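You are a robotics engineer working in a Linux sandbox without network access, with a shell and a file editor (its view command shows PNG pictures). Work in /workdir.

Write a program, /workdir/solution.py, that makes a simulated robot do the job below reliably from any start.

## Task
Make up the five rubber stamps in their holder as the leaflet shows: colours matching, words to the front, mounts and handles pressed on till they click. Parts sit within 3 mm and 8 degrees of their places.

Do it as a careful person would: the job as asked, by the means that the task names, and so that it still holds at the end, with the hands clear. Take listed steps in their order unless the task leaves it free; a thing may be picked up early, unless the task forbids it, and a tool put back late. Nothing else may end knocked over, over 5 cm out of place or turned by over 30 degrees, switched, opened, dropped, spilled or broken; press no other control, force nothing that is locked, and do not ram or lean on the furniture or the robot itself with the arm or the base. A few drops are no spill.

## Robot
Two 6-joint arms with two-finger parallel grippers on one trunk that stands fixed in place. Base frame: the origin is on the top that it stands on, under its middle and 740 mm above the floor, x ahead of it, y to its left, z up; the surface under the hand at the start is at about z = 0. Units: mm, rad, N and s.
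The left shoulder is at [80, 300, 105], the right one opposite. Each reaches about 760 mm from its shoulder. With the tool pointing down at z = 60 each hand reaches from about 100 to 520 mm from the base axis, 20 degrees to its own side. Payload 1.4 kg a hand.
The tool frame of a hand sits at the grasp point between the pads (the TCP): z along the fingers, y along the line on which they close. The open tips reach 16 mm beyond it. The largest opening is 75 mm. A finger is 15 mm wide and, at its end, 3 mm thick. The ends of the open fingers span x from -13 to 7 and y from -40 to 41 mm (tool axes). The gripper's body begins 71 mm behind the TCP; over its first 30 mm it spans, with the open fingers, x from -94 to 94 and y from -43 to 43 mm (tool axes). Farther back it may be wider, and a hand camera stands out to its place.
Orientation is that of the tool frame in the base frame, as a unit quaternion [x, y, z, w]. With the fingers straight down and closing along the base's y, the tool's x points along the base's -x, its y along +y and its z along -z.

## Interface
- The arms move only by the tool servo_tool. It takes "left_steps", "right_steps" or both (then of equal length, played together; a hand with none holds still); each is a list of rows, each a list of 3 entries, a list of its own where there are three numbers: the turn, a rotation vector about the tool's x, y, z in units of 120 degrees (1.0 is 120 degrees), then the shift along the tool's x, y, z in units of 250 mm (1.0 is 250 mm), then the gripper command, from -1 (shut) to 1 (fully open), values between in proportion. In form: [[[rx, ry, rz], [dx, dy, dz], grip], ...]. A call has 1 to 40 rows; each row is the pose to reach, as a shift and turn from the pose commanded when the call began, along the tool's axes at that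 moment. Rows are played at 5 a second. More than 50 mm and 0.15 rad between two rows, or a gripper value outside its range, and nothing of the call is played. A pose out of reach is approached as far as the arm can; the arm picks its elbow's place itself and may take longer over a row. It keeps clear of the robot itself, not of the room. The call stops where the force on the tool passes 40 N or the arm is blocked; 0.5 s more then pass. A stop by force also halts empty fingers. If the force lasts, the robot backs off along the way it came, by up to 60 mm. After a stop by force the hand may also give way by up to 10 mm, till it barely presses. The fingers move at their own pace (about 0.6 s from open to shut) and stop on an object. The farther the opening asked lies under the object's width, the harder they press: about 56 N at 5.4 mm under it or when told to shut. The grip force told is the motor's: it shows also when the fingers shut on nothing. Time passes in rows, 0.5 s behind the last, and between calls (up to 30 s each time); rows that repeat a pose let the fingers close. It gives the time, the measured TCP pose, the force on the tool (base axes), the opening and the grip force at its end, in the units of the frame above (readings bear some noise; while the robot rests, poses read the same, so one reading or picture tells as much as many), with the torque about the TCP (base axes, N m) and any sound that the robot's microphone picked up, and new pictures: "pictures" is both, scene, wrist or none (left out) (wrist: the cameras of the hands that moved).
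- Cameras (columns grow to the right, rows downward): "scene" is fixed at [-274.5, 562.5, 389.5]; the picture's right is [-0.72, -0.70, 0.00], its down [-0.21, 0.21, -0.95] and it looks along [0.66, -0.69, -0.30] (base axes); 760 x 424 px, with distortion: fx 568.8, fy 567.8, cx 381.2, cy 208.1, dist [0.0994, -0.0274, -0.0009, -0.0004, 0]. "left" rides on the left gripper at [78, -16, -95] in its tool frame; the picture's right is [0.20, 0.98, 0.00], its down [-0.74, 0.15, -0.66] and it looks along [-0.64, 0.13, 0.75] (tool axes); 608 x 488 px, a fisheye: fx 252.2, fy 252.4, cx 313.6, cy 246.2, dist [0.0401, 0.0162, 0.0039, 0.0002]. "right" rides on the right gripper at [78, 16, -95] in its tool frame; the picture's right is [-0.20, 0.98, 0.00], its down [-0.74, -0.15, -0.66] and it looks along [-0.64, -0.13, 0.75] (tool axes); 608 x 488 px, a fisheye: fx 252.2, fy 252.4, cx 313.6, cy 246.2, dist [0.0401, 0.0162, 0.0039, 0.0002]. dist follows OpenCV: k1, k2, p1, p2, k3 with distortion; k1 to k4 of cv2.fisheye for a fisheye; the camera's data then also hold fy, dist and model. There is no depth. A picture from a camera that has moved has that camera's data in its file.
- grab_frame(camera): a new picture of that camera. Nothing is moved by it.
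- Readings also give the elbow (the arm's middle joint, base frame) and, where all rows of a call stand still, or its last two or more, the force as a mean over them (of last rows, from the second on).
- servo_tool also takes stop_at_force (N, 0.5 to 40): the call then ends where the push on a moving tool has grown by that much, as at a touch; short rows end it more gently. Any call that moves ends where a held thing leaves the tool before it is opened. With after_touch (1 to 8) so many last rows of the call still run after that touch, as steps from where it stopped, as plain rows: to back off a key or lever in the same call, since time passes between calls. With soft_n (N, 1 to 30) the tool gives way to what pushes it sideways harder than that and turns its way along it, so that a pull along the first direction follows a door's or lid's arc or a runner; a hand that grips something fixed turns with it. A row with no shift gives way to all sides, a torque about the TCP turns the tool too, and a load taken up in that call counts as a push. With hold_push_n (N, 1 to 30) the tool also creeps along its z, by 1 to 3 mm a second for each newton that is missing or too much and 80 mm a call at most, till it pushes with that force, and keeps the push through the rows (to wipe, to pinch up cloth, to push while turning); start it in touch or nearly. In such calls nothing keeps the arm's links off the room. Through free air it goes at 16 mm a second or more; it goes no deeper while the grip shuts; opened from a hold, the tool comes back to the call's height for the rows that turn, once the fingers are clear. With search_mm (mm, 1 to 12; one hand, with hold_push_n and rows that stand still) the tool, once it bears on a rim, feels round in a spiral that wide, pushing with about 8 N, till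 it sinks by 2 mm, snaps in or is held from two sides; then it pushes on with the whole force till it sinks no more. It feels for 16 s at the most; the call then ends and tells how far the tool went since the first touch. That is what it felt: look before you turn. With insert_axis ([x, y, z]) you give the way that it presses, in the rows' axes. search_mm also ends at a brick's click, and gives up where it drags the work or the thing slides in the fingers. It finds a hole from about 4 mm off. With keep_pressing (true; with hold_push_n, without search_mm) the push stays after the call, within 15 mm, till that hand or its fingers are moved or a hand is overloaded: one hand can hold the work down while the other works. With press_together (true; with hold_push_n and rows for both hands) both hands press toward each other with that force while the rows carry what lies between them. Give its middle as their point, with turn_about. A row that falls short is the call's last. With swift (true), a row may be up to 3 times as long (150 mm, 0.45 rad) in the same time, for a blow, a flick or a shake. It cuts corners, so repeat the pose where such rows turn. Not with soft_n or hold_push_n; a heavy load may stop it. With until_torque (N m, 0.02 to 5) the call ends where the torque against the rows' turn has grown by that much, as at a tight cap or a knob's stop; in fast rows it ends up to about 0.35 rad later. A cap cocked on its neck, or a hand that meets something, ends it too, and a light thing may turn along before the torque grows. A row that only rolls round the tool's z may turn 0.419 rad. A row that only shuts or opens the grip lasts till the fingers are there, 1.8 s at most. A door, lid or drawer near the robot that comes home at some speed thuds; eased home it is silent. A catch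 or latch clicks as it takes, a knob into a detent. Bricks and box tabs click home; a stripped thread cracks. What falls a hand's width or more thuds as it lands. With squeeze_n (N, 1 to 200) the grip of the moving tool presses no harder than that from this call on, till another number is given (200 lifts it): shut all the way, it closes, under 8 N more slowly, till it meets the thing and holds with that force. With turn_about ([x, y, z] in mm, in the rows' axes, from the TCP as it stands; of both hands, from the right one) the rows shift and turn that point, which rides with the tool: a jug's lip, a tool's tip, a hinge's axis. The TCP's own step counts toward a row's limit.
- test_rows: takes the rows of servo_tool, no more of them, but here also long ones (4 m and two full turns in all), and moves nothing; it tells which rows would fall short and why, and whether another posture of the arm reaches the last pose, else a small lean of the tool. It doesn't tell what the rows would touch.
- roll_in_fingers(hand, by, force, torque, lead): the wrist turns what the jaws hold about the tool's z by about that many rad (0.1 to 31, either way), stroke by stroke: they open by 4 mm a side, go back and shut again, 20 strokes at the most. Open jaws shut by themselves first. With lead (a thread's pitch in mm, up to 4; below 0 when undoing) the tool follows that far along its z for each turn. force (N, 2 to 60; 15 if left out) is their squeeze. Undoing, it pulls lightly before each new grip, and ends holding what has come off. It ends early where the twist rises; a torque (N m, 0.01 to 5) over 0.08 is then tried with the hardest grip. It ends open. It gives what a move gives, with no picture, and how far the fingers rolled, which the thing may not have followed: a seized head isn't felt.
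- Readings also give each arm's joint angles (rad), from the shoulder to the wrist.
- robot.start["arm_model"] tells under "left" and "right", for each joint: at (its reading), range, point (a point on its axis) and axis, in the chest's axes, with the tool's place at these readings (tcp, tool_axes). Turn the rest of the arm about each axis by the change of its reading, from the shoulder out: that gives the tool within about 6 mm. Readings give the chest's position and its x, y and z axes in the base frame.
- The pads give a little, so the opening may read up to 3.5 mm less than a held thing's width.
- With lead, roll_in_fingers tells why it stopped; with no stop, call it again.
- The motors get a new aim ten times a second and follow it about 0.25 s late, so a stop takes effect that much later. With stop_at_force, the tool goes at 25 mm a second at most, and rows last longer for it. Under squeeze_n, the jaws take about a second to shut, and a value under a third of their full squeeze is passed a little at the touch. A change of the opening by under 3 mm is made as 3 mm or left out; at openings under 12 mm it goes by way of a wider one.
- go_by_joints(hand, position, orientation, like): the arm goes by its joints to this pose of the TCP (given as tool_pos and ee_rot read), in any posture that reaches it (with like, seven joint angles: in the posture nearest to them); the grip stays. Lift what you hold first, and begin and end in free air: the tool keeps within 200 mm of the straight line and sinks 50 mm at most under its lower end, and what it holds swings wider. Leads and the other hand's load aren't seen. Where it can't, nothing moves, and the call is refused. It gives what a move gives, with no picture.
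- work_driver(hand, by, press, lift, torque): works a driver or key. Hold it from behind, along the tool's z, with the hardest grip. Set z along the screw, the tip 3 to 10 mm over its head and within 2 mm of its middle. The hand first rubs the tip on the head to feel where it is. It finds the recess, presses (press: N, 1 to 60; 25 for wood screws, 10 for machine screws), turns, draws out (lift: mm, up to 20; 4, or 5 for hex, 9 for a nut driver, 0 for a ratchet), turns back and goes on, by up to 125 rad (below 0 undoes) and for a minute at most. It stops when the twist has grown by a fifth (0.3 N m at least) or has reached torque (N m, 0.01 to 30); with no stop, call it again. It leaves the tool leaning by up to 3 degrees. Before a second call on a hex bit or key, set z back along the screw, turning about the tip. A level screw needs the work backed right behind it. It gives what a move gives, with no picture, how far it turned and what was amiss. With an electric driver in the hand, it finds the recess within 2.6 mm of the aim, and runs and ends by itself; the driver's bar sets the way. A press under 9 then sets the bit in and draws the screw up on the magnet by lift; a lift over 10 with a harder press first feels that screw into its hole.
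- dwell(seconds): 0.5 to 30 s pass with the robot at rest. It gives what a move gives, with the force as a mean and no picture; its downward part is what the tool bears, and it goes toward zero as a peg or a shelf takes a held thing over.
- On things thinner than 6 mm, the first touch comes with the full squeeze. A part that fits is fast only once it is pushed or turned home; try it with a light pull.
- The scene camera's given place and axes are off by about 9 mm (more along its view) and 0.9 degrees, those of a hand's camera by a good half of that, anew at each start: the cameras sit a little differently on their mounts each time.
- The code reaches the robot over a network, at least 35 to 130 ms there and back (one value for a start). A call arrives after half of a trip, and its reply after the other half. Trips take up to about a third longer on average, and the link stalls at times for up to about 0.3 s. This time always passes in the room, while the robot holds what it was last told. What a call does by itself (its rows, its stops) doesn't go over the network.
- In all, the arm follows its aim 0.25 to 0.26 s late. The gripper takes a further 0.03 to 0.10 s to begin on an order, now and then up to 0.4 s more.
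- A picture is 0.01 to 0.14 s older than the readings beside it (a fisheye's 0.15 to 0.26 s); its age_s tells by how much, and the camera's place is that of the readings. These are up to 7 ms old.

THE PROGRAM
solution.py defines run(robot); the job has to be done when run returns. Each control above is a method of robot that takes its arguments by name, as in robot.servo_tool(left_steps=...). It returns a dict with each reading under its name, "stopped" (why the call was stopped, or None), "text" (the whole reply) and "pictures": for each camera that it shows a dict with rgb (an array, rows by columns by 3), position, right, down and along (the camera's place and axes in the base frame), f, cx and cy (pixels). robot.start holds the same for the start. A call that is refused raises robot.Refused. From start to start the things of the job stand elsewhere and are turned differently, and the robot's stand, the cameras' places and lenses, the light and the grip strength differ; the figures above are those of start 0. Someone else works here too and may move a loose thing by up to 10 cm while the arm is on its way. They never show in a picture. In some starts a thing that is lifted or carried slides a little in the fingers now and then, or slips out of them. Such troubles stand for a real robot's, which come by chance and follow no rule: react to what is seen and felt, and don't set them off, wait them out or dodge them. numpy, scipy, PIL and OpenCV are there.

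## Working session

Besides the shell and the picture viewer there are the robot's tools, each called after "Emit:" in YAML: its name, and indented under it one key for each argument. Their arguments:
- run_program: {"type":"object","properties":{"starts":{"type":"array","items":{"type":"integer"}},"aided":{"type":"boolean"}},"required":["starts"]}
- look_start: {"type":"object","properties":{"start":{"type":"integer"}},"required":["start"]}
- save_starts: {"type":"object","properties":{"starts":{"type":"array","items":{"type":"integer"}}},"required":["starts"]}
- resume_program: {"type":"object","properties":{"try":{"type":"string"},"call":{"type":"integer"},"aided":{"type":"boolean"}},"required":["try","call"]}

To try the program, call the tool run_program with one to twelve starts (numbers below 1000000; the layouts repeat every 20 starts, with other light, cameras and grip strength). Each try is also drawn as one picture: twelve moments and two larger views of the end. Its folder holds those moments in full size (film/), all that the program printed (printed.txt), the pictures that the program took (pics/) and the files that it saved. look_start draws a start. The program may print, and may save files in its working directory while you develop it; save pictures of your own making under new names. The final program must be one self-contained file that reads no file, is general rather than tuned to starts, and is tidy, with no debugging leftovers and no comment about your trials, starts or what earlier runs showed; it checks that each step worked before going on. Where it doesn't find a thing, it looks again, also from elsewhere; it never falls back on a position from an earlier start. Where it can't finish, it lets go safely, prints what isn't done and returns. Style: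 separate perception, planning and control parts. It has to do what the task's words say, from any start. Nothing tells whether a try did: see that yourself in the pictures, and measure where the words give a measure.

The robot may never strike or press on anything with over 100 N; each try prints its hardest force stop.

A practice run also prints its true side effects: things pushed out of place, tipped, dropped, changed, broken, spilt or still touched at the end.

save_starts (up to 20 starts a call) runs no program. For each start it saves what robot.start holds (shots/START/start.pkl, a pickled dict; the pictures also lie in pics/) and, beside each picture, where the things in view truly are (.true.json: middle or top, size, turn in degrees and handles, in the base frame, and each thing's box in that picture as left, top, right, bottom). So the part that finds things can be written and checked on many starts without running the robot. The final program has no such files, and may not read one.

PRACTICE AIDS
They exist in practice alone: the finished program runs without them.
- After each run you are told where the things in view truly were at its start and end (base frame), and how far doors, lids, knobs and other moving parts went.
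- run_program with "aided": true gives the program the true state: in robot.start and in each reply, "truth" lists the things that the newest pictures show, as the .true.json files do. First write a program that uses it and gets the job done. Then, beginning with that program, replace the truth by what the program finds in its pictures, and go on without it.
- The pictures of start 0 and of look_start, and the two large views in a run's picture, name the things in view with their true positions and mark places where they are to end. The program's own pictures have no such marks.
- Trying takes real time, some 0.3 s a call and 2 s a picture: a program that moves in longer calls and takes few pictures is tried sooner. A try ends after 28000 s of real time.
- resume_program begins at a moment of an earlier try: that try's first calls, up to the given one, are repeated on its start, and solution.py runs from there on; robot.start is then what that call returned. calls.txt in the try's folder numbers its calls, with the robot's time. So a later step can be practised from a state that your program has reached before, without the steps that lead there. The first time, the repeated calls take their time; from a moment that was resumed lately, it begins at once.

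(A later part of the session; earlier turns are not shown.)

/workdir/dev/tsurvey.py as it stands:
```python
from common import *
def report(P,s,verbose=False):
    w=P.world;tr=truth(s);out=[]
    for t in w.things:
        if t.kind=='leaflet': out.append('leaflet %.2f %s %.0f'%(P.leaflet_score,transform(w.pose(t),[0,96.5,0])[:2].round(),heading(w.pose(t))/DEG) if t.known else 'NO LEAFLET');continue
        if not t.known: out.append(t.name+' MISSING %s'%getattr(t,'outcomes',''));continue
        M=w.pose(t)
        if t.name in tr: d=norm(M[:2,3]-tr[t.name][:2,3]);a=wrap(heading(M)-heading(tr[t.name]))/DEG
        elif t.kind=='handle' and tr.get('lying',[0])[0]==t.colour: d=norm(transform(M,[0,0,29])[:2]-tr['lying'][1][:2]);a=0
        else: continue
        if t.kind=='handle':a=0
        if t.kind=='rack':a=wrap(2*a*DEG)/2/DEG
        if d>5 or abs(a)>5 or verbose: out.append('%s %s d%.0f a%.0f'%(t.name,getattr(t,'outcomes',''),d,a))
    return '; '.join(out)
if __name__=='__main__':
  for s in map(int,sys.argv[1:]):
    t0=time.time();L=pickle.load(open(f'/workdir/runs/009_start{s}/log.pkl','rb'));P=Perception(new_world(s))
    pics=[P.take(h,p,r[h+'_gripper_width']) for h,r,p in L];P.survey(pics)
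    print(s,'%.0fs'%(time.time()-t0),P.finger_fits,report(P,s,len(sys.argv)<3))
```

View /workdir/runs/025_start60/film.png

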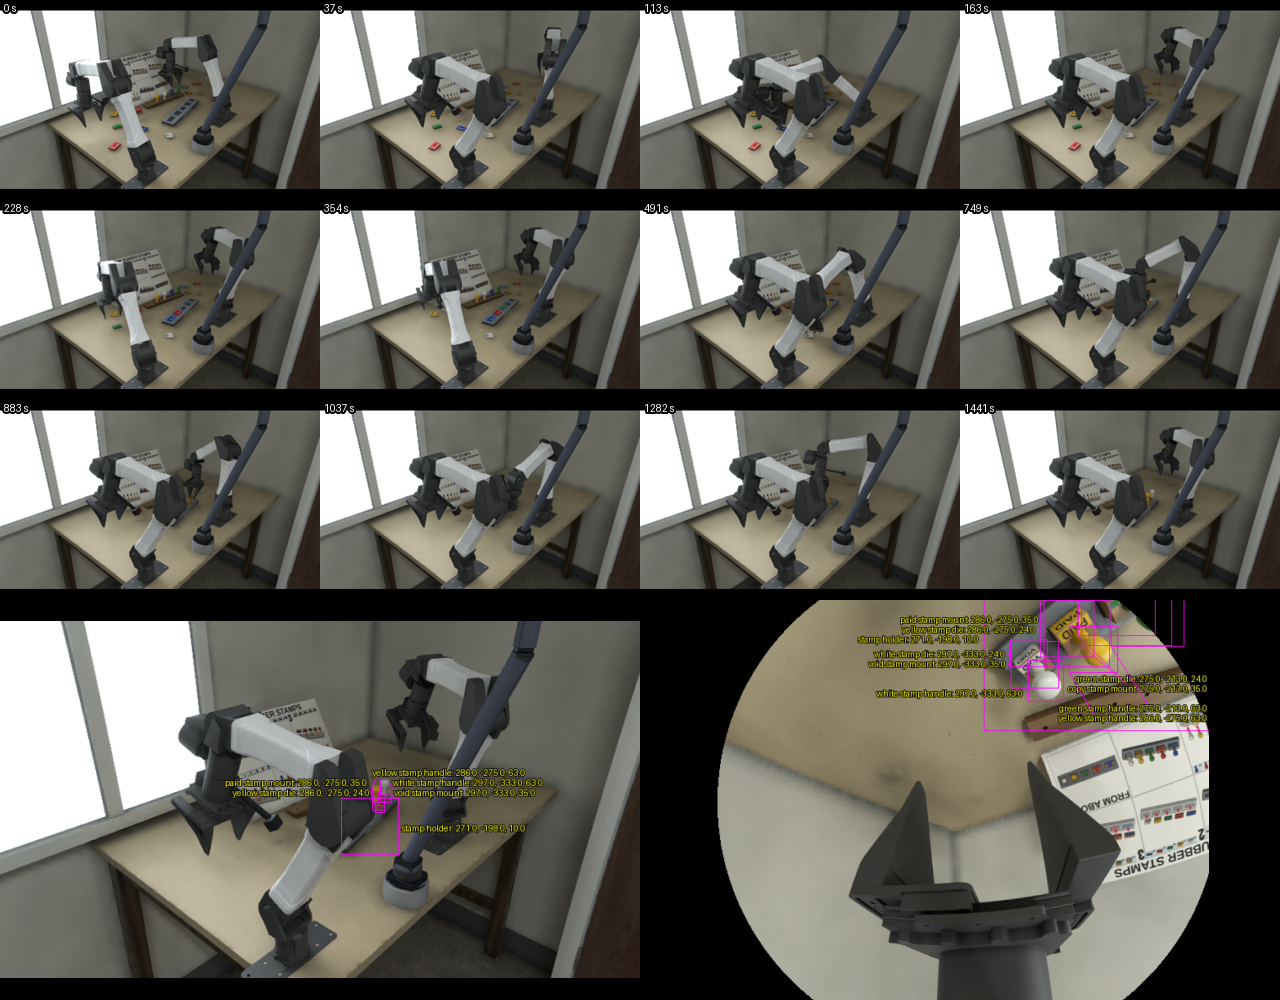

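```bash
cd /workdir && cp solution.py dev/solution_v025.py && python dev/build.py stub && cat dev/brief.py && ls runs/025_start60 | head; du -sh runs; df -h . | tail -1
```

```text
import sys,re
for run in sys.argv[1:]:
    print('#',run);cur=None
    def out():
        if cur: print(cur['h'],cur.get('g',''),'pecks',cur['p'],'z',' '.join(cur['z'][-7:]),cur.get('c',''),cur.get('s',''))
    for l in open(f'/workdir/runs/{run}/log.txt'):
        l=l.rstrip()
        if l.startswith('=='): out();w=l.split();cur=dict(h='%s %s r%s'%(w[1],w[2],w[-1]),p=0,z=[],ph=0)
        elif l.startswith('survey'): out();cur=cur and dict(h='  ..',p=0,z=[],ph=0);print(l[:330])
        elif l.startswith('END'): out();cur=None;print(l)
        elif not cur: continue
        elif l.startswith('  grip '): cur['g']=l.split()[1][0]+' '+re.search(r'lean \d+',l)[0]
        elif re.match(r' +\d+ \[',l) and not cur['ph']: cur['p']+=1;cur['z'].append(l.split('[')[1].split()[2])
        elif l.startswith('  seated'): cur['ph']=1
        elif l.startswith('    entered False'): cur['z'].append('NOT-IN')
        elif l.startswith('  INJECT'): cur['z'].append('INJ')
        elif l.startswith('  let_go None'): cur['c']='staged'
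        elif l.startswith('  check'): cur['c']=re.sub(' +',' ',l[8:])
        elif 'SETBACK' in l: cur['s']='!! '+' '.join(l.split()[4:])
calls.txt
film
film.png
pics
printed.txt
solution.py
4.9G	runs
/dev/vda        252G  6.5G   75G   8% /
```

Emit:
run_program:
  starts: [63,65,66,67,68,70,71,72]

```text
start 63: the program ran to its end; ended at 1048 s after 662 calls; force stops 0; side effects: none; picture: runs/026_start63/film.png
truly, at the start (base frame, mm): stamp holder middle [235.0, -164.0, 10.0], turned -77.0 degrees; blue stamp die middle [507.0, 81.0, 8.0], turned 173.0 degrees; red stamp die middle [232.0, 251.0, 8.0], turned -5.0 degrees; green stamp die middle [378.0, 234.0, 8.0], turned -113.0 degrees; yellow stamp die middle [337.0, 90.0, 8.0], turned 121.0 degrees; white stamp die middle [426.0, -8.0, 8.0], turned -52.0 degrees; received stamp mount middle [413.0, -449.0, 9.0], turned -127.0 degrees; blue stamp handle middle [402.0, -287.0, 35.0], turned -87.0 degrees; urgent stamp mount middle [340.0, -574.0, 9.0], turned -169.0 degrees; red stamp handle middle [392.0, -101.0, 35.0], turned -87.0 degrees; copy stamp mount middle [180.0, -437.0, 9.0], turned 156.0 degrees; green stamp handle middle [406.0, -349.0, 35.0], turned -87.0 degrees; paid stamp mount middle [255.0, -471.0, 9.0], turned -105.0 degrees; yellow stamp handle middle [395.0, -163.0, 35.0], turned -87.0 degrees; void stamp mount middle [320.0, -475.0, 9.0], turned -63.0 degrees; white stamp handle middle [399.0, -225.0, 35.0], turned -87.0 degrees
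truly, at the end (base frame, mm): stamp holder middle [235.0, -164.0, 10.0], turned -77.0 degrees; blue stamp die middle [207.0, -41.0, 24.0], turned -77.0 degrees; red stamp die middle [223.0, -114.0, 24.0], turned -77.0 degrees; green stamp die middle [239.0, -181.0, 24.0], turned -77.0 degrees; yellow stamp die middle [253.0, -242.0, 24.0], turned -77.0 degrees; white stamp die middle [266.0, -299.0, 24.0], turned -77.0 degrees; received stamp mount middle [207.0, -41.0, 35.0], turned -77.0 degrees; blue stamp handle middle [207.0, -41.0, 63.0], turned -62.0 degrees; urgent stamp mount middle [223.0, -114.0, 35.0], turned -77.0 degrees; red stamp handle middle [223.0, -114.0, 63.0], turned -47.0 degrees; copy stamp mount middle [239.0, -181.0, 35.0], turned -77.0 degrees; green stamp handle middle [239.0, -181.0, 63.0], turned -32.0 degrees; paid stamp mount middle [253.0, -242.0, 35.0], turned -77.0 degrees; yellow stamp handle middle [253.0, -242.0, 63.0], turned -92.0 degrees; void stamp mount middle [266.0, -299.0, 35.0], turned -77.0 degrees; white stamp handle middle [266.0, -299.0, 63.0], turned -166.0 degrees
All five stamps are made up.
real 762 calls 662 looks 110

start 65: the program ran to its end; ended at 1430 s after 834 calls; force stops 0; side effects: none; picture: runs/026_start65/film.png
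truly, at the start (base frame, mm): stamp holder middle [299.0, -179.0, 10.0], turned -84.0 degrees; blue stamp die middle [467.0, 45.0, 8.0], turned -153.0 degrees; red stamp die middle [554.0, 227.0, 8.0], turned -15.0 degrees; green stamp die middle [535.0, 152.0, 8.0], turned 116.0 degrees; yellow stamp die middle [449.0, 313.0, 8.0], turned 131.0 degrees; received stamp mount middle [401.0, -462.0, 9.0], turned -105.0 degrees; blue stamp handle middle [438.0, -228.0, 35.0], turned -89.0 degrees; urgent stamp mount middle [479.0, -462.0, 9.0], turned -103.0 degrees; red stamp handle middle [435.0, -42.0, 35.0], turned -89.0 degrees; copy stamp mount middle [178.0, -376.0, 9.0], turned -170.0 degrees; green stamp handle middle [440.0, -290.0, 35.0], turned -89.0 degrees; paid stamp mount middle [434.0, -372.0, 9.0], turned -74.0 degrees; yellow stamp handle middle [436.0, -104.0, 35.0], turned -89.0 degrees; void stamp mount middle [313.0, -515.0, 9.0], turned -69.0 degrees; white stamp handle middle [437.0, -166.0, 35.0], turned -89.0 degrees; handle block middle [437.0, -166.0, 8.0], turned -89.0 degrees
truly, at the end (base frame, mm): stamp holder middle [299.0, -179.0, 10.0], turned -84.0 degrees; blue stamp die middle [287.0, -52.0, 24.0], turned -84.0 degrees; red stamp die middle [294.0, -128.0, 24.0], turned -84.0 degrees; green stamp die middle [300.0, -195.0, 24.0], turned -84.0 degrees; yellow stamp die middle [306.0, -258.0, 24.0], turned -84.0 degrees; white stamp die middle [312.0, -316.0, 24.0], turned -84.0 degrees; received stamp mount middle [287.0, -52.0, 35.0], turned -84.0 degrees; blue stamp handle middle [287.0, -52.0, 63.0], turned 35.0 degrees; urgent stamp mount middle [294.0, -128.0, 35.0], turned -85.0 degrees; red stamp handle middle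 [294.0, -128.0, 63.0], turned 126.0 degrees; copy stamp mount middle [300.0, -195.0, 35.0], turned -84.0 degrees; green stamp handle middle [300.0, -195.0, 63.0], turned 111.0 degrees; paid stamp mount middle [306.0, -258.0, 35.0], turned -84.0 degrees; yellow stamp handle middle [306.0, -258.0, 63.0], turned -84.0 degrees; void stamp mount middle [312.0, -316.0, 35.0], turned -84.0 degrees; white stamp handle middle [312.0, -316.0, 63.0], turned 25.0 degrees
yellow die: it slipped out of the fingers
white handle: it is not in its place
All five stamps are made up.
real 957 calls 834 looks 135

start 66: the program ran to its end; ended at 1177 s after 685 calls; force stops 0; side effects: none; picture: runs/026_start66/film.png
truly, at the start (base frame, mm): stamp holder middle [311.0, -226.0, 10.0], turned -83.0 degrees; blue stamp die middle [492.0, 164.0, 8.0], turned -65.0 degrees; red stamp die middle [194.0, -143.0, 8.0], turned 4.0 degrees; green stamp die middle [302.0, 85.0, 8.0], turned -109.0 degrees; yellow stamp die middle [231.0, 75.0, 8.0], turned 87.0 degrees; white stamp die middle [374.0, 24.0, 8.0], turned 77.0 degrees; blue stamp handle middle [415.0, -286.0, 35.0], turned -89.0 degrees; urgent stamp mount middle [405.0, -581.0, 9.0], turned -65.0 degrees; red stamp handle middle [413.0, -100.0, 35.0], turned -89.0 degrees; copy stamp mount middle [212.0, -506.0, 9.0], turned -49.0 degrees; green stamp handle middle [415.0, -348.0, 35.0], turned -89.0 degrees; paid stamp mount middle [461.0, -490.0, 9.0], turned -105.0 degrees; yellow stamp handle middle [413.0, -162.0, 35.0], turned -89.0 degrees; void stamp mount middle [193.0, -597.0, 9.0], turned 128.0 degrees; white stamp handle middle [414.0, -224.0, 35.0], turned -89.0 degrees; handle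 block middle [414.0, -224.0, 8.0], turned -89.0 degrees
truly, at the end (base frame, mm): stamp holder middle [311.0, -226.0, 10.0], turned -83.0 degrees; blue stamp die middle [297.0, -101.0, 24.0], turned -83.0 degrees; red stamp die middle [306.0, -174.0, 24.0], turned -83.0 degrees; green stamp die middle [314.0, -242.0, 24.0], turned -83.0 degrees; yellow stamp die middle [321.0, -305.0, 24.0], turned -83.0 degrees; white stamp die middle [329.0, -363.0, 24.0], turned -83.0 degrees; received stamp mount middle [297.0, -101.0, 35.0], turned -83.0 degrees; blue stamp handle middle [297.0, -101.0, 63.0], turned -97.0 degrees; urgent stamp mount middle [306.0, -174.0, 35.0], turned -84.0 degrees; red stamp handle middle [306.0, -174.0, 63.0], turned 111.0 degrees; copy stamp mount middle [314.0, -242.0, 35.0], turned -83.0 degrees; green stamp handle middle [314.0, -242.0, 63.0], turned -143.0 degrees; paid stamp mount middle [321.0, -305.0, 35.0], turned -83.0 degrees; yellow stamp handle middle [321.0, -305.0, 63.0], turned -158.0 degrees; void stamp mount middle [329.0, -363.0, 35.0], turned -83.0 degrees; white stamp handle middle [329.0, -363.0, 63.0], turned 66.0 degrees
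All five stamps are made up.
real 803 calls 685 looks 110

start 67: the program ran to its end; ended at 1285 s after 751 calls; force stops 0; side effects: none; picture: runs/026_start67/film.png
truly, at the start (base frame, mm): stamp holder middle [286.0, -249.0, 10.0], turned -95.0 degrees; blue stamp die middle [185.0, -91.0, 8.0], turned 41.0 degrees; red stamp die middle [404.0, 32.0, 8.0], turned -14.0 degrees; green stamp die middle [516.0, 142.0, 8.0], turned -132.0 degrees; yellow stamp die middle [497.0, 4.0, 8.0], turned -93.0 degrees; white stamp die middle [325.0, 221.0, 8.0], turned 72.0 degrees; received stamp mount middle [422.0, -554.0, 9.0], turned -82.0 degrees; blue stamp handle middle [451.0, -260.0, 35.0], turned -83.0 degrees; urgent stamp mount middle [297.0, -663.0, 9.0], turned -124.0 degrees; red stamp handle middle [428.0, -75.0, 35.0], turned -83.0 degrees; copy stamp mount middle [337.0, -478.0, 9.0], turned -87.0 degrees; green stamp handle middle [402.0, -404.0, 11.0], turned -9.0 degrees; paid stamp mount middle [464.0, -462.0, 9.0], turned -95.0 degrees; yellow stamp handle middle [436.0, -137.0, 35.0], turned -83.0 degrees; void stamp mount middle [204.0, -527.0, 9.0], turned -51.0 degrees; white stamp handle middle [444.0, -198.0, 35.0], turned -83.0 degrees
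truly, at the end (base frame, mm): stamp holder middle [286.0, -249.0, 10.0], turned -95.0 degrees; blue stamp die middle [298.0, -122.0, 24.0], turned -95.0 degrees; red stamp die middle [291.0, -196.0, 24.0], turned -95.0 degrees; green stamp die middle [286.0, -264.0, 24.0], turned -95.0 degrees; yellow stamp die middle [280.0, -328.0, 24.0], turned -95.0 degrees; white stamp die middle [274.0, -387.0, 24.0], turned -95.0 degrees; received stamp mount middle [298.0, -122.0, 35.0], turned -95.0 degrees; blue stamp handle middle [298.0, -122.0, 63.0], turned -35.0 degrees; urgent stamp mount middle [291.0, -196.0, 35.0], turned -95.0 degrees; red stamp handle middle [291.0, -196.0, 63.0], turned -95.0 degrees; copy stamp mount middle [286.0, -264.0, 35.0], turned -95.0 degrees; green stamp handle middle [286.0, -264.0, 63.0], turned -136.0 degrees; paid stamp mount middle [280.0, -328.0, 35.0], turned -95.0 degrees; yellow stamp handle middle [280.0, -328.0, 63.0], turned -79.0 degrees; void stamp mount middle [274.0, -387.0, 35.0], turned -95.0 degrees; white stamp handle middle [274.0, -387.0, 63.0], turned -95.0 degrees
All five stamps are made up.
real 856 calls 751 looks 120

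start 68: the program ran to its end; ended at 1263 s after 741 calls; force stops 0; side effects: none; picture: runs/026_start68/film.png
truly, at the start (base frame, mm): stamp holder middle [313.0, -199.0, 10.0], turned -90.0 degrees; blue stamp die middle [198.0, -47.0, 8.0], turned 48.0 degrees; red stamp die middle [476.0, 103.0, 8.0], turned -69.0 degrees; green stamp die middle [189.0, -210.0, 8.0], turned 125.0 degrees; yellow stamp die middle [273.0, 101.0, 8.0], turned 129.0 degrees; white stamp die middle [426.0, 213.0, 8.0], turned 116.0 degrees; received stamp mount middle [529.0, -459.0, 9.0], turned -125.0 degrees; blue stamp handle middle [409.0, -340.0, 35.0], turned -95.0 degrees; urgent stamp mount middle [401.0, -573.0, 9.0], turned -82.0 degrees; red stamp handle middle [426.0, -155.0, 35.0], turned -95.0 degrees; copy stamp mount middle [244.0, -513.0, 9.0], turned -69.0 degrees; green stamp handle middle [403.0, -402.0, 35.0], turned -95.0 degrees; paid stamp mount middle [441.0, -475.0, 9.0], turned -56.0 degrees; yellow stamp handle middle [421.0, -217.0, 35.0], turned -95.0 degrees; void stamp mount middle [307.0, -551.0, 9.0], turned -84.0 degrees; white stamp handle middle [415.0, -278.0, 35.0], turned -95.0 degrees
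truly, at the end (base frame, mm): stamp holder middle [313.0, -199.0, 10.0], turned -90.0 degrees; blue stamp die middle [312.0, -71.0, 24.0], turned -90.0 degrees; red stamp die middle [313.0, -147.0, 24.0], turned -90.0 degrees; green stamp die middle [313.0, -214.0, 24.0], turned -90.0 degrees; yellow stamp die middle [313.0, -278.0, 24.0], turned -90.0 degrees; white stamp die middle [314.0, -336.0, 24.0], turned -90.0 degrees; received stamp mount middle [312.0, -71.0, 35.0], turned -90.0 degrees; blue stamp handle middle [312.0, -71.0, 63.0], turned -106.0 degrees; urgent stamp mount middle [313.0, -147.0, 35.0], turned -90.0 degrees; red stamp handle middle [313.0, -147.0, 63.0], turned -89.0 degrees; copy stamp mount middle [313.0, -214.0, 35.0], turned -90.0 degrees; green stamp handle middle [313.0, -214.0, 63.0], turned -60.0 degrees; paid stamp mount middle [313.0, -278.0, 35.0], turned -90.0 degrees; yellow stamp handle middle [313.0, -278.0, 63.0], turned -105.0 degrees; void stamp mount middle [314.0, -336.0, 35.0], turned -90.0 degrees; white stamp handle middle [314.0, -336.0, 63.0], turned -135.0 degrees
All five stamps are made up.
real 834 calls 741 looks 115

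start 70: the program ran to its end; ended at 1335 s after 776 calls; force stops 0; side effects: none; picture: runs/026_start70/film.png
truly, at the start (base frame, mm): stamp holder middle [269.0, -163.0, 10.0], turned -110.0 degrees; blue stamp die middle [498.0, 296.0, 8.0], turned -83.0 degrees; red stamp die middle [405.0, 75.0, 8.0], turned 97.0 degrees; green stamp die middle [454.0, 144.0, 8.0], turned 68.0 degrees; yellow stamp die middle [574.0, 213.0, 8.0], turned 89.0 degrees; white stamp die middle [300.0, 75.0, 8.0], turned 89.0 degrees; received stamp mount middle [456.0, -433.0, 9.0], turned -54.0 degrees; blue stamp handle middle [409.0, -188.0, 35.0], turned -92.0 degrees; urgent stamp mount middle [405.0, -517.0, 9.0], turned 129.0 degrees; red stamp handle middle [415.0, -3.0, 35.0], turned -92.0 degrees; copy stamp mount middle [377.0, -379.0, 9.0], turned -95.0 degrees; green stamp handle middle [406.0, -250.0, 35.0], turned -92.0 degrees; paid stamp mount middle [469.0, -357.0, 9.0], turned -98.0 degrees; yellow stamp handle middle [413.0, -64.0, 35.0], turned -92.0 degrees; void stamp mount middle [268.0, -428.0, 9.0], turned 56.0 degrees; white stamp handle middle [411.0, -126.0, 35.0], turned -92.0 degrees
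truly, at the end (base frame, mm): stamp holder middle [269.0, -163.0, 10.0], turned -110.0 degrees; blue stamp die middle [312.0, -43.0, 24.0], turned -110.0 degrees; red stamp die middle [286.0, -113.0, 24.0], turned -110.0 degrees; green stamp die middle [263.0, -177.0, 24.0], turned -110.0 degrees; yellow stamp die middle [242.0, -237.0, 24.0], turned -110.0 degrees; white stamp die middle [222.0, -292.0, 24.0], turned -110.0 degrees; received stamp mount middle [312.0, -43.0, 35.0], turned -110.0 degrees; blue stamp handle middle [312.0, -43.0, 63.0], turned -140.0 degrees; urgent stamp mount middle [286.0, -113.0, 35.0], turned -110.0 degrees; red stamp handle middle [286.0, -113.0, 63.0], turned -94.0 degrees; copy stamp mount middle [263.0, -177.0, 35.0], turned -111.0 degrees; green stamp handle middle [263.0, -177.0, 63.0], turned 54.0 degrees; paid stamp mount middle [242.0, -237.0, 35.0], turned -110.0 degrees; yellow stamp handle middle [242.0, -237.0, 63.0], turned -110.0 degrees; void stamp mount middle [222.0, -292.0, 35.0], turned -110.0 degrees; white stamp handle middle [222.0, -292.0, 63.0], turned -95.0 degrees
All five stamps are made up.
real 866 calls 776 looks 120

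start 71: the program ran to its end; ended at 1989 s after 1283 calls; force stops 0; side effects: none; picture: runs/026_start71/film.png
truly, at the start (base frame, mm): stamp holder middle [247.0, -220.0, 10.0], turned -90.0 degrees; blue stamp die middle [325.0, 70.0, 8.0], turned -23.0 degrees; red stamp die middle [435.0, -243.0, 8.0], turned 98.0 degrees; green stamp die middle [352.0, 196.0, 8.0], turned 67.0 degrees; yellow stamp die middle [506.0, 209.0, 8.0], turned -151.0 degrees; received stamp mount middle [408.0, -359.0, 9.0], turned -26.0 degrees; blue stamp handle middle [352.0, -198.0, 35.0], turned -90.0 degrees; urgent stamp mount middle [485.0, -535.0, 9.0], turned 105.0 degrees; red stamp handle middle [352.0, -12.0, 35.0], turned -90.0 degrees; copy stamp mount middle [166.0, -317.0, 9.0], turned -71.0 degrees; green stamp handle middle [352.0, -260.0, 35.0], turned -90.0 degrees; paid stamp mount middle [370.0, -431.0, 9.0], turned -87.0 degrees; yellow stamp handle middle [352.0, -74.0, 35.0], turned -90.0 degrees; white stamp handle middle [352.0, -136.0, 35.0], turned -90.0 degrees; handle block middle [352.0, -136.0, 8.0], turned -90.0 degrees; leaflet middle [581.0, -180.0, 133.0], turned -90.0 degrees
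truly, at the end (base frame, mm): stamp holder middle [247.0, -220.0, 10.0], turned -90.0 degrees; blue stamp die middle [248.0, -93.0, 24.0], turned -90.0 degrees; red stamp die middle [248.0, -168.0, 24.0], turned -90.0 degrees; green stamp die middle [247.0, -235.0, 24.0], turned -90.0 degrees; yellow stamp die middle [247.0, -299.0, 24.0], turned -90.0 degrees; white stamp die middle [247.0, -359.0, 24.0], turned -90.0 degrees; received stamp mount middle [248.0, -93.0, 35.0], turned -90.0 degrees; blue stamp handle middle [248.0, -93.0, 63.0], turned -150.0 degrees; urgent stamp mount middle [248.0, -168.0, 35.0], turned -90.0 degrees; red stamp handle middle [248.0, -168.0, 63.0], turned -165.0 degrees; copy stamp mount middle [247.0, -235.0, 35.0], turned -90.0 degrees; green stamp handle middle [247.0, -235.0, 63.0], turned 0.0 degrees; paid stamp mount middle [247.0, -299.0, 35.0], turned -90.0 degrees; yellow stamp handle middle [247.0, -299.0, 63.0], turned -15.0 degrees; void stamp mount middle [247.0, -359.0, 35.0], turned -90.0 degrees; white stamp handle middle [308.0, -223.0, 11.0], turned 147.0 degrees
red die: the fingers did not close on it as they should
yellow handle: the yellow handle is not to be found
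white handle: the fingers did not get round it
white handle: the fingers did not get round it
white handle: the fingers did not get round it
white handle: no hand can take it
white handle: no hand can take it
white handle: no hand can take it
white handle: no hand can take it
white handle: the fingers did not get round it
white handle: the fingers did not get round it
white handle: the fingers did not get round it
white handle: the fingers did not get round it
white handle: no hand can take it
white handle: no hand can take it
white handle: no hand can take it
white handle: no hand can take it
white handle: no hand can take it
Not done: white handle
real 1239 calls 1283 looks 240

start 72: the program ran to its end; ended at 1173 s after 728 calls; force stops 0; side effects: none; picture: runs/026_start72/film.png
truly, at the start (base frame, mm): stamp holder middle [281.0, -100.0, 10.0], turned -45.0 degrees; blue stamp die middle [-78.0, 144.0, 8.0], turned -12.0 degrees; red stamp die middle [154.0, 111.0, 8.0], turned -117.0 degrees; green stamp die middle [38.0, 94.0, 8.0], turned 41.0 degrees; yellow stamp die middle [87.0, -105.0, 8.0], turned -54.0 degrees; white stamp die middle [100.0, 148.0, 8.0], turned -103.0 degrees; received stamp mount middle [552.0, -301.0, 9.0], turned 50.0 degrees; blue stamp handle middle [412.0, -43.0, 35.0], turned -40.0 degrees; urgent stamp mount middle [652.0, -286.0, 9.0], turned -14.0 degrees; red stamp handle middle [269.0, 75.0, 35.0], turned -40.0 degrees; copy stamp mount middle [325.0, -305.0, 9.0], turned -14.0 degrees; green stamp handle middle [460.0, -83.0, 35.0], turned -40.0 degrees; paid stamp mount middle [480.0, -217.0, 9.0], turned -37.0 degrees; yellow stamp handle middle [317.0, 36.0, 35.0], turned -40.0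 degrees; void stamp mount middle [546.0, -387.0, 9.0], turned -22.0 degrees; white stamp handle middle [365.0, -4.0, 35.0], turned -40.0 degrees
truly, at the end (base frame, mm): stamp holder middle [281.0, -100.0, 10.0], turned -45.0 degrees; blue stamp die middle [191.0, -9.0, 24.0], turned -45.0 degrees; red stamp die middle [244.0, -62.0, 24.0], turned -45.0 degrees; green stamp die middle [292.0, -110.0, 24.0], turned -45.0 degrees; yellow stamp die middle [337.0, -155.0, 24.0], turned -45.0 degrees; white stamp die middle [378.0, -196.0, 24.0], turned -45.0 degrees; received stamp mount middle [191.0, -9.0, 35.0], turned -45.0 degrees; blue stamp handle middle [191.0, -9.0, 63.0], turned -60.0 degrees; urgent stamp mount middle [244.0, -62.0, 35.0], turned -45.0 degrees; copy stamp mount middle [292.0, -110.0, 35.0], turned -44.0 degrees; green stamp handle middle [292.0, -110.0, 63.0], turned 106.0 degrees; paid stamp mount middle [337.0, -155.0, 35.0], turned -45.0 degrees; yellow stamp handle middle [337.0, -155.0, 63.0], turned -60.0 degrees; void stamp mount middle [378.0, -196.0, 35.0], turned -44.0 degrees; white stamp handle middle [378.0, -196.0, 63.0], turned -29.0 degrees; leaflet middle [484.0, 115.0, 133.0], turned -43.0 degrees
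All five stamps are made up.
real 835 calls 728 looks 116
```

```bash
cd /workdir; python dev/brief.py 026_start71 026_start65; for s in 63 66 67 68 70 72; do grep -h "^survey\|^END" runs/026_start$s/log.txt | cut -c1-300; done
```

```text
# 026_start71
survey leaflet 3.04 [ 587. -180.] -89; red die [77, 75, 88, 76] d11 a-177; yellow die [78, 90, -11, 83] d8 a1; green mount [74, 74, 77, 76] d6 a2; white mount [77, 68, 63, 143] d5 a-0; green handle  d5 a0; yellow handle MISSING [-71, -51, -52, -55]; white handle [-8, -7, -29, -4] d127 a0 [('left', [-0.5, 0.5, 0.4, 0.7, -2.6, -1.
blue die r389 r lean 0 pecks 2 z 3.9 -0.2 True [-0.2 -0. 0. -0.1 0.1 -0.1] 
red die r427 r lean 0 pecks 0 z   !! the fingers did not close on it as they should
red die r440 r lean 0 pecks 2 z 4.4 0.4 True [ 0.2 0.1 -0. -0.1 0.1 0.4] 
green die r470 l lean 0 pecks 0 z  staged 
green die r495 r lean 0 pecks 2 z 3.6 -0.5 True [ 0.2 -0.2 -0.1 0.1 -0. 0.5] 
yellow die r520 l lean 7 pecks 0 z  staged 
yellow die r545 r lean 0 pecks 2 z 3.8 -0.4 True [ 0.3 0.3 0. -0.1 0. 0.2] 
white die r573 r lean 10 pecks 3 z 2.4 2.1 -1.8 True [ 0.2 0.6 0. -0.1 -0. -0.2] 
blue mount r602 r lean 0 pecks 2 z 2.3 2.2 True [ 0. 0.3 0.1 -0.2 -0.2 -0.1] 
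red mount r635 r lean 14 pecks 2 z 1. 0.9 True [-0.2 0.2 0. -0.1 0. 0.2] 
green mount r664 r lean 20 pecks 2 z 1.1 1. True [-0.1 0.2 0. -0.1 0.1 0.2] 
yellow mount r693 r lean 0 pecks 2 z 0.8 0.7 True [-0.2 -0. 0. -0. -0.3 0.1] 
white mount r723 r lean 0 pecks 2 z 0.8 0.6 True [-0. 0. 0. -0. 0.1 0.6] 
blue handle r750 r lean 0 pecks 2 z 4.2 1.2 True [ -0.2 0.3 -0. 0.2 0.5 120. ] 
red handle r775 r lean 7 pecks 2 z 3.1 0.6 True [ 0.4 -0.2 0. -0.1 -0.2 105. ] 
green handle r800 r lean 7 pecks 2 z 3.1 0.8 True [ 0.1 0.1 0.1 0. -0.4 -90. ] 
yellow handle r825  pecks 0 z   
survey leaflet 3.04 [ 589. -181.] -89; blue die [141, 142, 139, 139] d184 a-67; red die [77, 75, 88, 76] d200 a171; green die [126, 126, 123, 124] d448 a-157; yellow die [78, 90, -11, 83] d573 a61; white die [108, 102, 120, 121] d536 a119; blue mount [134, 133, 134, 133] d307 a-64; red mount [243, 242, 246, 244] d434 a165; green
  ..  pecks 0 z   
survey rack [38, 35, -5, 35, -22, 48, -23] d594 a89; leaflet 3.04 [ 589. -181.] -89; blue die [141, 142, 139, 139] d184 a-67; red die [77, 75, 88, 76] d200 a171; green die [126, 126, 123, 124] d448 a-157; yellow die [78, 90, -11, 83] d573 a61; white die [108, 102, 120, 121] d536 a119; blue mount [134, 133, 134, 133] d307 a-64; r
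  ..  pecks 0 z   
survey rack [38, 35, -5, 35, -22, 48, -23] d394 a-16; leaflet 3.04 [ 589. -181.] -89; blue die [141, 142, 139, 139] d184 a-67; red die [77, 75, 88, 76] d200 a172; green die [126, 126, 123, 124] d448 a-157; yellow die [78, 90, -11, 83] d573 a61; white die [108, 102, 120, 121] d536 a119; blue mount [134, 133, 134, 133] d308 a-64; 
  ..  pecks 0 z   !! the yellow handle is not to be found
white handle r911 r lean 10 pecks 0 z   !! the fingers did not get round it
white handle r930 r lean 10 pecks 0 z   !! the fingers did not get round it
white handle r946 r lean 10 pecks 0 z   !! the fingers did not get round it
white handle r961  pecks 0 z   
survey leaflet 3.04 [ 589. -181.] -89; blue die [141, 142, 139, 139] d184 a-67; red die [77, 75, 88, 76] d200 a171; green die [126, 126, 123, 124] d448 a-157; yellow die [78, 90, -11, 83] d573 a61; white die [108, 102, 120, 121] d536 a119; blue mount [134, 133, 134, 133] d308 a-64; red mount [243, 242, 246, 244] d434 a165; green
  ..  pecks 0 z   !! no hand can take it
yellow handle r1002 r lean 7 pecks 2 z 3.9 1.2 True [ 0. 0. 0.1 -0.1 0.1 75. ] 
white handle r1031  pecks 0 z   !! no hand can take it
white handle r1034  pecks 0 z   !! no hand can take it
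white handle r1037  pecks 0 z   !! no hand can take it
white handle r1040  pecks 0 z   
survey rack [38, 35, -5, 35, -22, 48, -23] d585 a89; leaflet 3.04 [ 589. -181.] -89; blue die [141, 142, 139, 139] d183 a-67; red die [77, 75, 88, 76] d201 a172; green die [126, 126, 123, 124] d448 a-157; yellow die [78, 90, -11, 83] d572 a61; white die [108, 102, 120, 121] d536 a119; blue mount [134, 133, 134, 133] d308 a-64; r
  .. r lean 10 pecks 0 z   !! the fingers did not get round it
white handle r1087 r lean 10 pecks 0 z   !! the fingers did not get round it
white handle r1102 r lean 10 pecks 0 z   !! the fingers did not get round it
white handle r1116 r lean 10 pecks 0 z   !! the fingers did not get round it
white handle r1130  pecks 0 z   
survey rack [38, 35, -5, 35, -22, 48, -23] d6 a0; leaflet 3.04 [ 589. -183.] -89; blue die [141, 142, 139, 139] d185 a-67; red die [77, 75, 88, 76] d200 a172; green die [126, 126, 123, 124] d449 a-157; yellow die [78, 90, -11, 83] d574 a61; white die [108, 102, 120, 121] d537 a119; blue mount [134, 133, 134, 133] d307 a-64; red 
  ..  pecks 0 z   !! no hand can take it
white handle r1161  pecks 0 z   !! no hand can take it
white handle r1164  pecks 0 z   !! no hand can take it
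white handle r1167  pecks 0 z   !! no hand can take it
white handle r1170  pecks 0 z   
survey leaflet 3.04 [ 589. -182.] -89; blue die [141, 142, 139, 139] d184 a-67; red die [77, 75, 88, 76] d201 a172; green die [126, 126, 123, 124] d448 a-157; yellow die [78, 90, -11, 83] d573 a61; white die [108, 102, 120, 121] d536 a119; blue mount [134, 133, 134, 133] d308 a-64; red mount [243, 242, 246, 244] d434 a165; green
  ..  pecks 0 z   
survey rack [38, 35, -5, 35, -22, 48, -23] d14 a0; leaflet 3.04 [ 588. -182.] -89; blue die [141, 142, 139, 139] d184 a-67; red die [77, 75, 88, 76] d201 a172; green die [126, 126, 123, 124] d448 a-157; yellow die [78, 90, -11, 83] d573 a61; white die [108, 102, 120, 121] d536 a119; blue mount [134, 133, 134, 133] d308 a-64; red
  ..  pecks 0 z   !! no hand can take it
final inspect r1235  pecks 0 z  True [-0. 0. 0.3 -0.2 0.2 75. ] 
END cpu 296 rss 395 real 1239 calls 1283 looks 240
# 026_start65
survey leaflet 3.09 [ 625. -135.] -90; red die [110, 88, 101, 119] d7 a-0; yellow die [7, -5] d5 a-89; white handle [5, 16, 34, 29] d72 a0 [('left', [-0.6, 0.2, 0.2, -5.0, -0.5, -0.4]), ('right', [0.1, 0.2, 0.3, 1.0, 1.1, 0.8])] {'left': 8, 'right': 7}
blue die r359 l lean 14 pecks 4 z 4.1 4.1 3.2 1.1 True [ 0.2 -0.4 -0.2 0.2 -0.1 -0.1] 
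red die r395 l lean 22 pecks 3 z 4.9 4.2 0.7 True [ 0.2 -0.5 0. -0. 0. -0.1] 
green die r428 l lean 22 pecks 0 z  staged 
green die r452 r lean 0 pecks 2 z 3.5 0.4 True [ 0.3 -0.7 -0.1 0.1 0.1 -0. ] 
yellow die r478 l lean 7 pecks 0 z   !! it slipped out of the fingers
yellow die r499 r lean 0 pecks 2 z 3.1 -1. True [-0.5 0.3 0.1 -0.1 -0.1 -0. ] 
white die r538 r lean 0 pecks 9 z 3.2 2.2 3. 3.6 2.9 3.6 -0.3 True [ 0. -0. -0. 0. 0. -0.2] 
blue mount r579 r lean 0 pecks 2 z 1.2 1.1 True [-0.2 0.3 0. -0.2 0. -0. ] 
red mount r610 r lean 0 pecks 2 z 0.3 0.2 True [-0.1 0.1 -0. 0.1 -0. -0.1] 
green mount r643 r lean 0 pecks 2 z 1.4 1.3 True [-0. 0.2 -0. -0.2 0. -0.1] 
yellow mount r671 r lean 0 pecks 2 z 1.8 1.7 True [-0.2 -0.1 -0.1 -0.1 -0.1 -0.2] 
white mount r699 r lean 0 pecks 2 z 0.5 0.6 True [-0.1 -0.1 -0. 0. 0. 0.4] 
blue handle r728 r lean 7 pecks 2 z 3.2 1.9 True [ 0.2 0.2 -0. 0.1 -0. 120. ] 
red handle r754 r lean 10 pecks 3 z 9.6 2.7 1.1 True [ -0. 0. 0. 0.9 0.3 -150. ] 
green handle r783 r lean 0 pecks 3 z 9.5 3.2 1.2 True [ -0. 0.3 0. -0.9 0.3 -165. ] 
yellow handle r811 r lean 7 pecks 2 z 4.3 0. True [ 0.5 -0.2 -0.1 0.2 -0.1 0. ] 
white handle r835 r lean 0 pecks 2 z 3.3 2.7 False [ 0. 0. 0. -0. -0. -150.] !! it is not in its place
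white handle r894 r lean 0 pecks 0 z  staged 
white handle r923 r lean 30 pecks 2 z 4.7 1.2 True [ -0. 0. 0. 0. 0.2 135. ] 
final inspect r950  pecks 0 z  True [ 0.1 -0. 0.2 0.1 -0.3 135. ] 
END cpu 205 rss 395 real 957 calls 834 looks 135
survey leaflet 3.03 [ 592. -179.] -88; blue die [99, 99, 100, 99] d7 a0 [('left', [-1.0, 0.3, 0.3, 2.3, -1.8, 4.3]), ('right', [0.4, 0.3, 0.1, 0.1, 1.4, -0.3])] {'left': 8, 'right': 7}
END cpu 136 rss 395 real 762 calls 662 looks 110
survey leaflet 2.80 [ 571. -176.] -90; blue die [136, 136, 137, -35] d8 a1 [('left', [-1.3, 0.3, 0.3, -1.6, -3.6, 1.0]), ('right', [0.4, -0.0, 0.2, 3.8, -1.0, -0.1])] {'left': 8, 'right': 7}
END cpu 139 rss 393 real 803 calls 685 looks 110
survey leaflet 2.83 [ 635. -232.] -90; red die [131, 131, 117, 144] d6 a1; green die [131, 105, 107, 123] d6 a1; yellow die [67, 68, 69, 61] d7 a90 [('left', [-0.1, 0.3, 0.2, 1.0, -0.1, 1.1]), ('right', [1.0, 0.4, -0.0, -0.8, 2.0, 1.1])] {'left': 8, 'right': 7}
END cpu 159 rss 395 real 856 calls 751 looks 120
survey leaflet 3.12 [ 605. -198.] -93; red die [152, 151, 150, 152] d6 a1 [('left', [0.1, 0.6, 0.3, 0.0, 0.5, 2.2]), ('right', [0.3, 0.5, -0.1, -4.7, -0.2, 2.7])] {'left': 8, 'right': 7}
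END cpu 147 rss 392 real 834 calls 741 looks 115
survey leaflet 2.95 [ 637. -116.] -89 [('left', [-0.8, -0.3, -0.1, -3.5, -1.2, 2.1]), ('right', [0.6, -0.1, 0.1, -0.9, 2.4, 1.7])] {'left': 8, 'right': 7}
END cpu 151 rss 397 real 866 calls 776 looks 120
survey leaflet 2.22 [490. 114.] -43 [('left', [-0.5, -0.2, 0.5, -1.0, -0.9, -2.1]), ('right', [0.0, 0.3, -0.1, 1.7, -0.9, 0.2])] {'left': 7, 'right': 7}
END cpu 149 rss 396 real 835 calls 728 looks 116
```

```bash
cd /workdir/dev && export OMP_NUM_THREADS=1 && cat t65.py replay.py; timeout 500 python t65.py 026_start71 026_start65; grep -n "white handle" -A28 ../runs/026_start65/log.txt | sed -n 30,110p | cut -c1-200
```

```text
from replay import *
from tsurvey import report
w,P,by,pics=survey_pics(sys.argv[1]);P.survey(pics)
print(report(P,int(sys.argv[1].split('start')[1])))
print('rack',w.pose(by['rack'])[:3,3],heading(w.pose(by['rack']))/DEG,by['rack'].outcomes)
for c in COLOURS: t=by[c+' handle'];print(c,t.rack_scores,t.parent and t.parent.name)
ims=[classes(pics[i]) for i in (9,10)];grid(ims,2)
from common import *
def looks(run):
    f=open(f'/workdir/runs/{run}/looks.pkl','rb')
    while True:
        try: yield pickle.load(f)
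        except EOFError: return
def get(run,ids):
    ids=set(ids);out={}
    for L in looks(run):
        if L['i'] in ids: out[L['i']]=L
        if len(out)==len(ids): break
    return out
def data_of(L):
    d=dict(L['data']);d['rgb']=cv2.imdecode(d['rgb'],1);return d
def restore(L,w=None):
    if w is None: w=World(make_things(),L['joints'])
    by={t.name:t for t in w.things}
    w.state=L['state'].copy();w.covariance=L['cov'].astype(float);w.joints=dict(L['joints'])
    for t,d in zip(w.things,L['things']):
        t.parent=by.get(d['parent'],d['parent']);t.anchor=d['anchor'];t.sure=d['sure'];t.tumbled=d['tumbled']
    P=Perception(w);P.finger_fits=dict(L['ff']);return w,P,by
def take(L,w=None):
    w,P,by=restore(L,w);return w,P,by,P.take(L['side'],data_of(L),L['width'])
def survey_pics(run):
    Ls=[]
    for L in looks(run):
        if L['tag']!='survey': break
        Ls.append(L)
    w,P,by=restore(Ls[0]);pics=[P.take(L['side'],data_of(L),L['width']) for L in Ls]
    return w,P,by,pics
rack [34, 31, 35, -3, -14, 38, -22] d55 a0; leaflet 3.04 [ 585. -178.] -90; blue die [135, 135, 138, 137] d7 a0; yellow die [64, -5, 79, 71] d12 a-89; blue handle MISSING [-32, -20, -41, -26]; red handle [25, -15, -27, -18] d5 a0; green handle [31, -32, -52, 5] d134 a0; yellow handle [-36, -23, -2, 7] d21 a0; white handle  d7 a0
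rack [ 351.56 -190.99   -0.01] 90.21802891903778 [34, 31, 35, -3, -14, 38, -22]
blue [ 0.   -0.45  0.01  0.    0.  ] None
red [ 0.   -0.29 -0.01  0.    0.  ] None
green [ 0.    0.13 -0.01  0.    0.  ] None
yellow [ 0.   -0.45 -0.01  0.    0.05] None
white [ 0.   -0.1  -0.01  0.73  0.  ] rack
--
328:== white handle call 688 t 0 real 835
329-  look 111 r view<look_closely hw:10/52 R:41/56 L:31/33
330-  look 112 r view<look_closely H:38/55 hw:11/25 R:31/44 L:9/20 dy:15/15 dw:15/15 my:45/54 mw:63/78 hy:10/21
331-  look 113 r view<look_closely hw:21/41 R:66/88 L:34/39
332:  located white handle [ 437.2 -163.7   32.8] tilt 0 head -47 True [-43, -35, -22, -30, -26, -55, -6, -21, -47, -27, -18, -36]
333-  look 114 r pick H:76/97 hw:24/36 R:55/59 L:7/21 dg:9/14 mb:21/23 mr:35/39 mg:62/74 my:47/54 mw:18/28 hg:54/54 hy:45/50
334-  grip right [ 437. -162.   53.] lean 0 w 26.6 hold [-0.  0. 53.] room 0.39
335-  down 3.1>3.0 0.1>0.1
336-  look 115 r grip hw:30/48 H:53/72 R:40/43 L:9/26 dr:18/18 dg:11/15 mr:53/60 mg:66/74 my:48/52 hr:41/43 hg:54/54 hy:27/28
337-  gripped 25.2 inhand [-0.2  0.2  0.5  0.1 -0.  -0. ]
338-  look 116 r check_hold<check_hold hw:28/38 H:51/57 R:68/68 L:18/22 mg:15/16 my:10/18 mw:54/60 hg:5/16 hy:31/32
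339-    before [-0.4  0.1 45.   0.  -0.3 -0.2] after [ 0.5 -2.1 45.3 -1.6  0.2 -0. ] inhand [ 0.5 -1.  -0.1 -1.2  0.4 -0. ] w 25.2
340-  look 117 r check_hold<check_hold hw:27/37 H:44/48 R:59/59 L:17/19 my:14/19 mw:34/45 hy:32/34
341-    before [-0.2 -0.6 13.   0.2  0.  -0.1] after [-1.  -0.9 12.8 -0.3  0.  -0.3] inhand [ 0.3 -1.3 -0.4 -1.6  0.5 -0. ] w 25.2
342-      726 [ 0.7  0.7  3.3 -0.  -0.1  0.1] F [ 0.2 -0.3  0.3] 
343-      727 [ 0.6  0.3  2.7 -0.1  0.   0.1] F [ 0.4 -0.1  4.7] 
344-  look 118 r has_entered H:41/42 R:58/58 L:17/17 my:12/19 mw:33/40 hy:28/34 hw:28/37
345-    entered True
346-  seated [ 0.4 -0.   2.4 -0.2  0.  -0. ]
347-      730 [-0.8  1.8  0.8  0.2  0.1  0.1] F [ 0.   1.1 20. ] 
348-      731 [-0.5  1.8  0.3  0.3  0.1  0.1] F [ 0.4 -0.9 24.7] 
349-      732 [ 1.   3.6 -2.4  0.7 -0.3  0.1] F [ 0.  -0.2 25.9] 
350-      733 [ 1.3  3.5 -3.6  0.9 -0.5  0.2] F [-0.6  0.  30. ] 
351-      734 [ 0.5  0.1  2.6 -0.3  0.   0.2] F [0.3 0.5 3.9] 
352-  let_go white mount [ 314.  -313.8   36.9] clicks 0
353-  look 119 r finish_part H:58/60 hw:15/49 R:66/67 L:19/22 mg:16/16 my:14/18 mw:35/38 hg:10/17 hy:24/28
354-  look 120 r view<check_seated H:59/76 hw:14/47 R:103/112 L:27/34 mr:28/29 mg:36/41 my:36/46 mw:13/13 hr:32/35 hg:45/54 hy:39/49
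355-  look 121 r view<check_seated H:35/36 hw:9/48 R:44/46 L:17/23 my:40/49 mw:11/17 hy:52/58
356-  check False [   0.    0.    0.   -0.   -0. -150.]
357:  !! SETBACK white handle it is not in its place
358:== white handle call 747 t 0 real 894
359-  look 122 r view<look_closely H:57/72 hw:15/28 R:94/108 L:26/30 mr:23/24 mg:36/41 my:36/47 hr:13/15 hg:48/56 hy:43/51
360-  look 123 r view<look_closely H:82/100 hw:37/37 R:116/136 L:32/53 dw:18/18 my:20/24 mw:32/33 hy:29/35
361:  located white handle [ 350.4 -443.8   12.2] tilt 80 head 106 True [-22, -29, -19, -24, -21, -21, -9, -21, -9, -26, -18, -20]
362-  look 124 r pick hw:54/56 R:20/22 mw:24/31
363-  grip right [ 347. -431.   21.] lean 0 w 26.6 hold [-6.9 -0.  47.2] room 0.59
364-  down 3.8>3.8 1.5>1.4 0.1>0.1
365-  look 125 r grip hw:43/54 mw:14/15
366-  gripped 25.5 inhand [-0.4 -0.1 -0.7 -0.1  0.  -0.1]
367-  look 126 r check_hold<check_hold hw:31/38 H:68/94 R:47/47 mb:44/72 mr:35/48 my:14/21 mw:15/21 hb:41/43 hr:44/54
368-    before  after  inhand [-0.8 -0.7 -0.3 -0.9  0.3 -0.1] w 25.5
369-  let_go None [ 210.2 -210.6    6.8] clicks 0
370:== white handle call 784 t 1347 real 923
371-  look 127 r pick H:81/132 hw:38/45 R:17/23 L:28/33 db:25/30 dr:26/26 dy:25/40 dw:26/27 mb:35/52 mr:19/34 mg:14/16 my:33/51 mw:23/33 hb:37/42 hr:20/24 hg:14/17 hy:39/41
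372-  grip right [ 168. -186.   23.] lean 30 w 26.6 hold [-8.   0.  50.9] room 0.41
373-  down 3.9>3.8 1.3>1.3 0.1>0.1
374-  look 128 r grip hw:27/39 H:62/100 db:29/30 dr:22/26 dg:16/16 dy:25/31 dw:19/20 mb:29/32 mr:21/29 my:23/32 mw:19/25 hb:34/42 hr:38/42 hy:33/36
375-  gripped 25.2 inhand [-0.3 -0.1 -0.2 -0.1  0.1  0. ]
376-  look 129 r check_hold<check_hold hw:14/15 H:82/91 R:113/131 L:31/36 my:26/44 hr:42/49 hg:51/56 hy:36/49
377-    before [-18.    3.3  35.2   0.4  -0.1  -0. ] after [-17.8   2.   34.7   0.2  -0.2   0. ] inhand [-0.3  0.1 -0.5  0.1  0.1  0. ] w 25.2
378-  look 130 r check_hold<check_hold hw:13/15 H:79/87 R:109/127 L:32/34 mg:10/15 my:29/34 hb:39/41 hr:36/44 hg:50/58 hy:36/47
379-    before [ 0.5 -0.4 13.8 -0.1 -0.   0.1] after [ 0.8 -0.6 13.8 -0.1 -0.2 -0. ] inhand [-0.3  0.1 -0.7  0.1  0.1  0. ] w 25.2
380-      813 [-0.   0.7  4.7  0.3 -0.1 -0.1] F [ 1.2 -0.2  0.3] 
381-      814 [ 0.2 -0.4  1.2 -0.1  0.  -0. ] F [-0.1 -0.5  1.3] 
382-  look 131 r has_entered H:79/88 R:110/127 L:33/33 my:34/42 hb:33/36 hr:28/38 hg:43/56 hy:38/51 hw:13/15
383-    entered True
384-  seated [ 0.9  0.1  1.  -0.1 -0.1 -0.1]
385-   call 817 servo_tool None ['heard: snap']
386-      817 [-2.7 -1.3 -4.1 -0.5  1.   0. ] F [ 0.  -1.1 18.8] 
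387-      818 [ 0.1 -0.6  0.4 -0.2 -0.7  0.1] F [ 0.2 -0.2 -0.8] 
388-  let_go white mount [ 314.6 -314.6   34.7] clicks 1
389-  look 132 r finish_part H:89/107 hw:26/39 R:116/131 L:33/37 my:27/45 hr:41/50 hg:48/56 hy:38/49
390-  check True [ -0.    0.    0.    0.    0.2 135. ]
391-== final inspect call 824 t 0 real 950
392-  look 133 r view<inspect H:82/90 R:104/115 L:30/32 mr:36/37 mg:36/41 mw:31/37 hr:26/27 hg:30/45 hy:29/39 hw:38/49
393-  look 134 r view<check_seated H:84/104 hb:33/45 R:110/110 L:28/34 mb:25/34 mr:36/47 mg:34/43 my:27/32 hr:31/47 hg:49/56 hy:53/56 hw:36/42
394-  check True [  0.2   0.2   0.1   0.1   0.3 120. ]
395-  check True [   0.2    0.     0.2    0.1    0.  -150. ]
396-  check True [   0.2    0.3    0.2   -0.1    0.6 -165. ]
397-  check True [ 0.3  0.1 -0.1  0.1 -0.1  0. ]
398-  check True [  0.1  -0.    0.2   0.1  -0.3 135. ]
```

```bash
cd /workdir/dev && export OMP_NUM_THREADS=1 && cat t56.py; timeout 500 python zoom.py 026_start65 114 115 116 117 118 119
```

```text
from zoom import *
ims=[]
for a in sys.argv[1:]:
    run,ids=a.split(':');ids=list(map(int,ids.split(',')));Ls=get(run,ids)
    for i in ids:
        L=Ls[i];w,P,by,pic=take(L);t=by[L['part']];c=Planner(w).seat_of(t)[0];P.follow_all(pic,[by['holder']])
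        im=zoom(pic,w,[x for x in (t,c) if x.known and os.environ.get('DOTS')],w.middle(c if os.environ.get('SEAT','1')=='1' else t),(130,110),4);cv2.putText(im,'%s %d'%(run[4:],i),(5,15),0,.5,(0,0,0));ims.append(im)
grid(ims,3)
```

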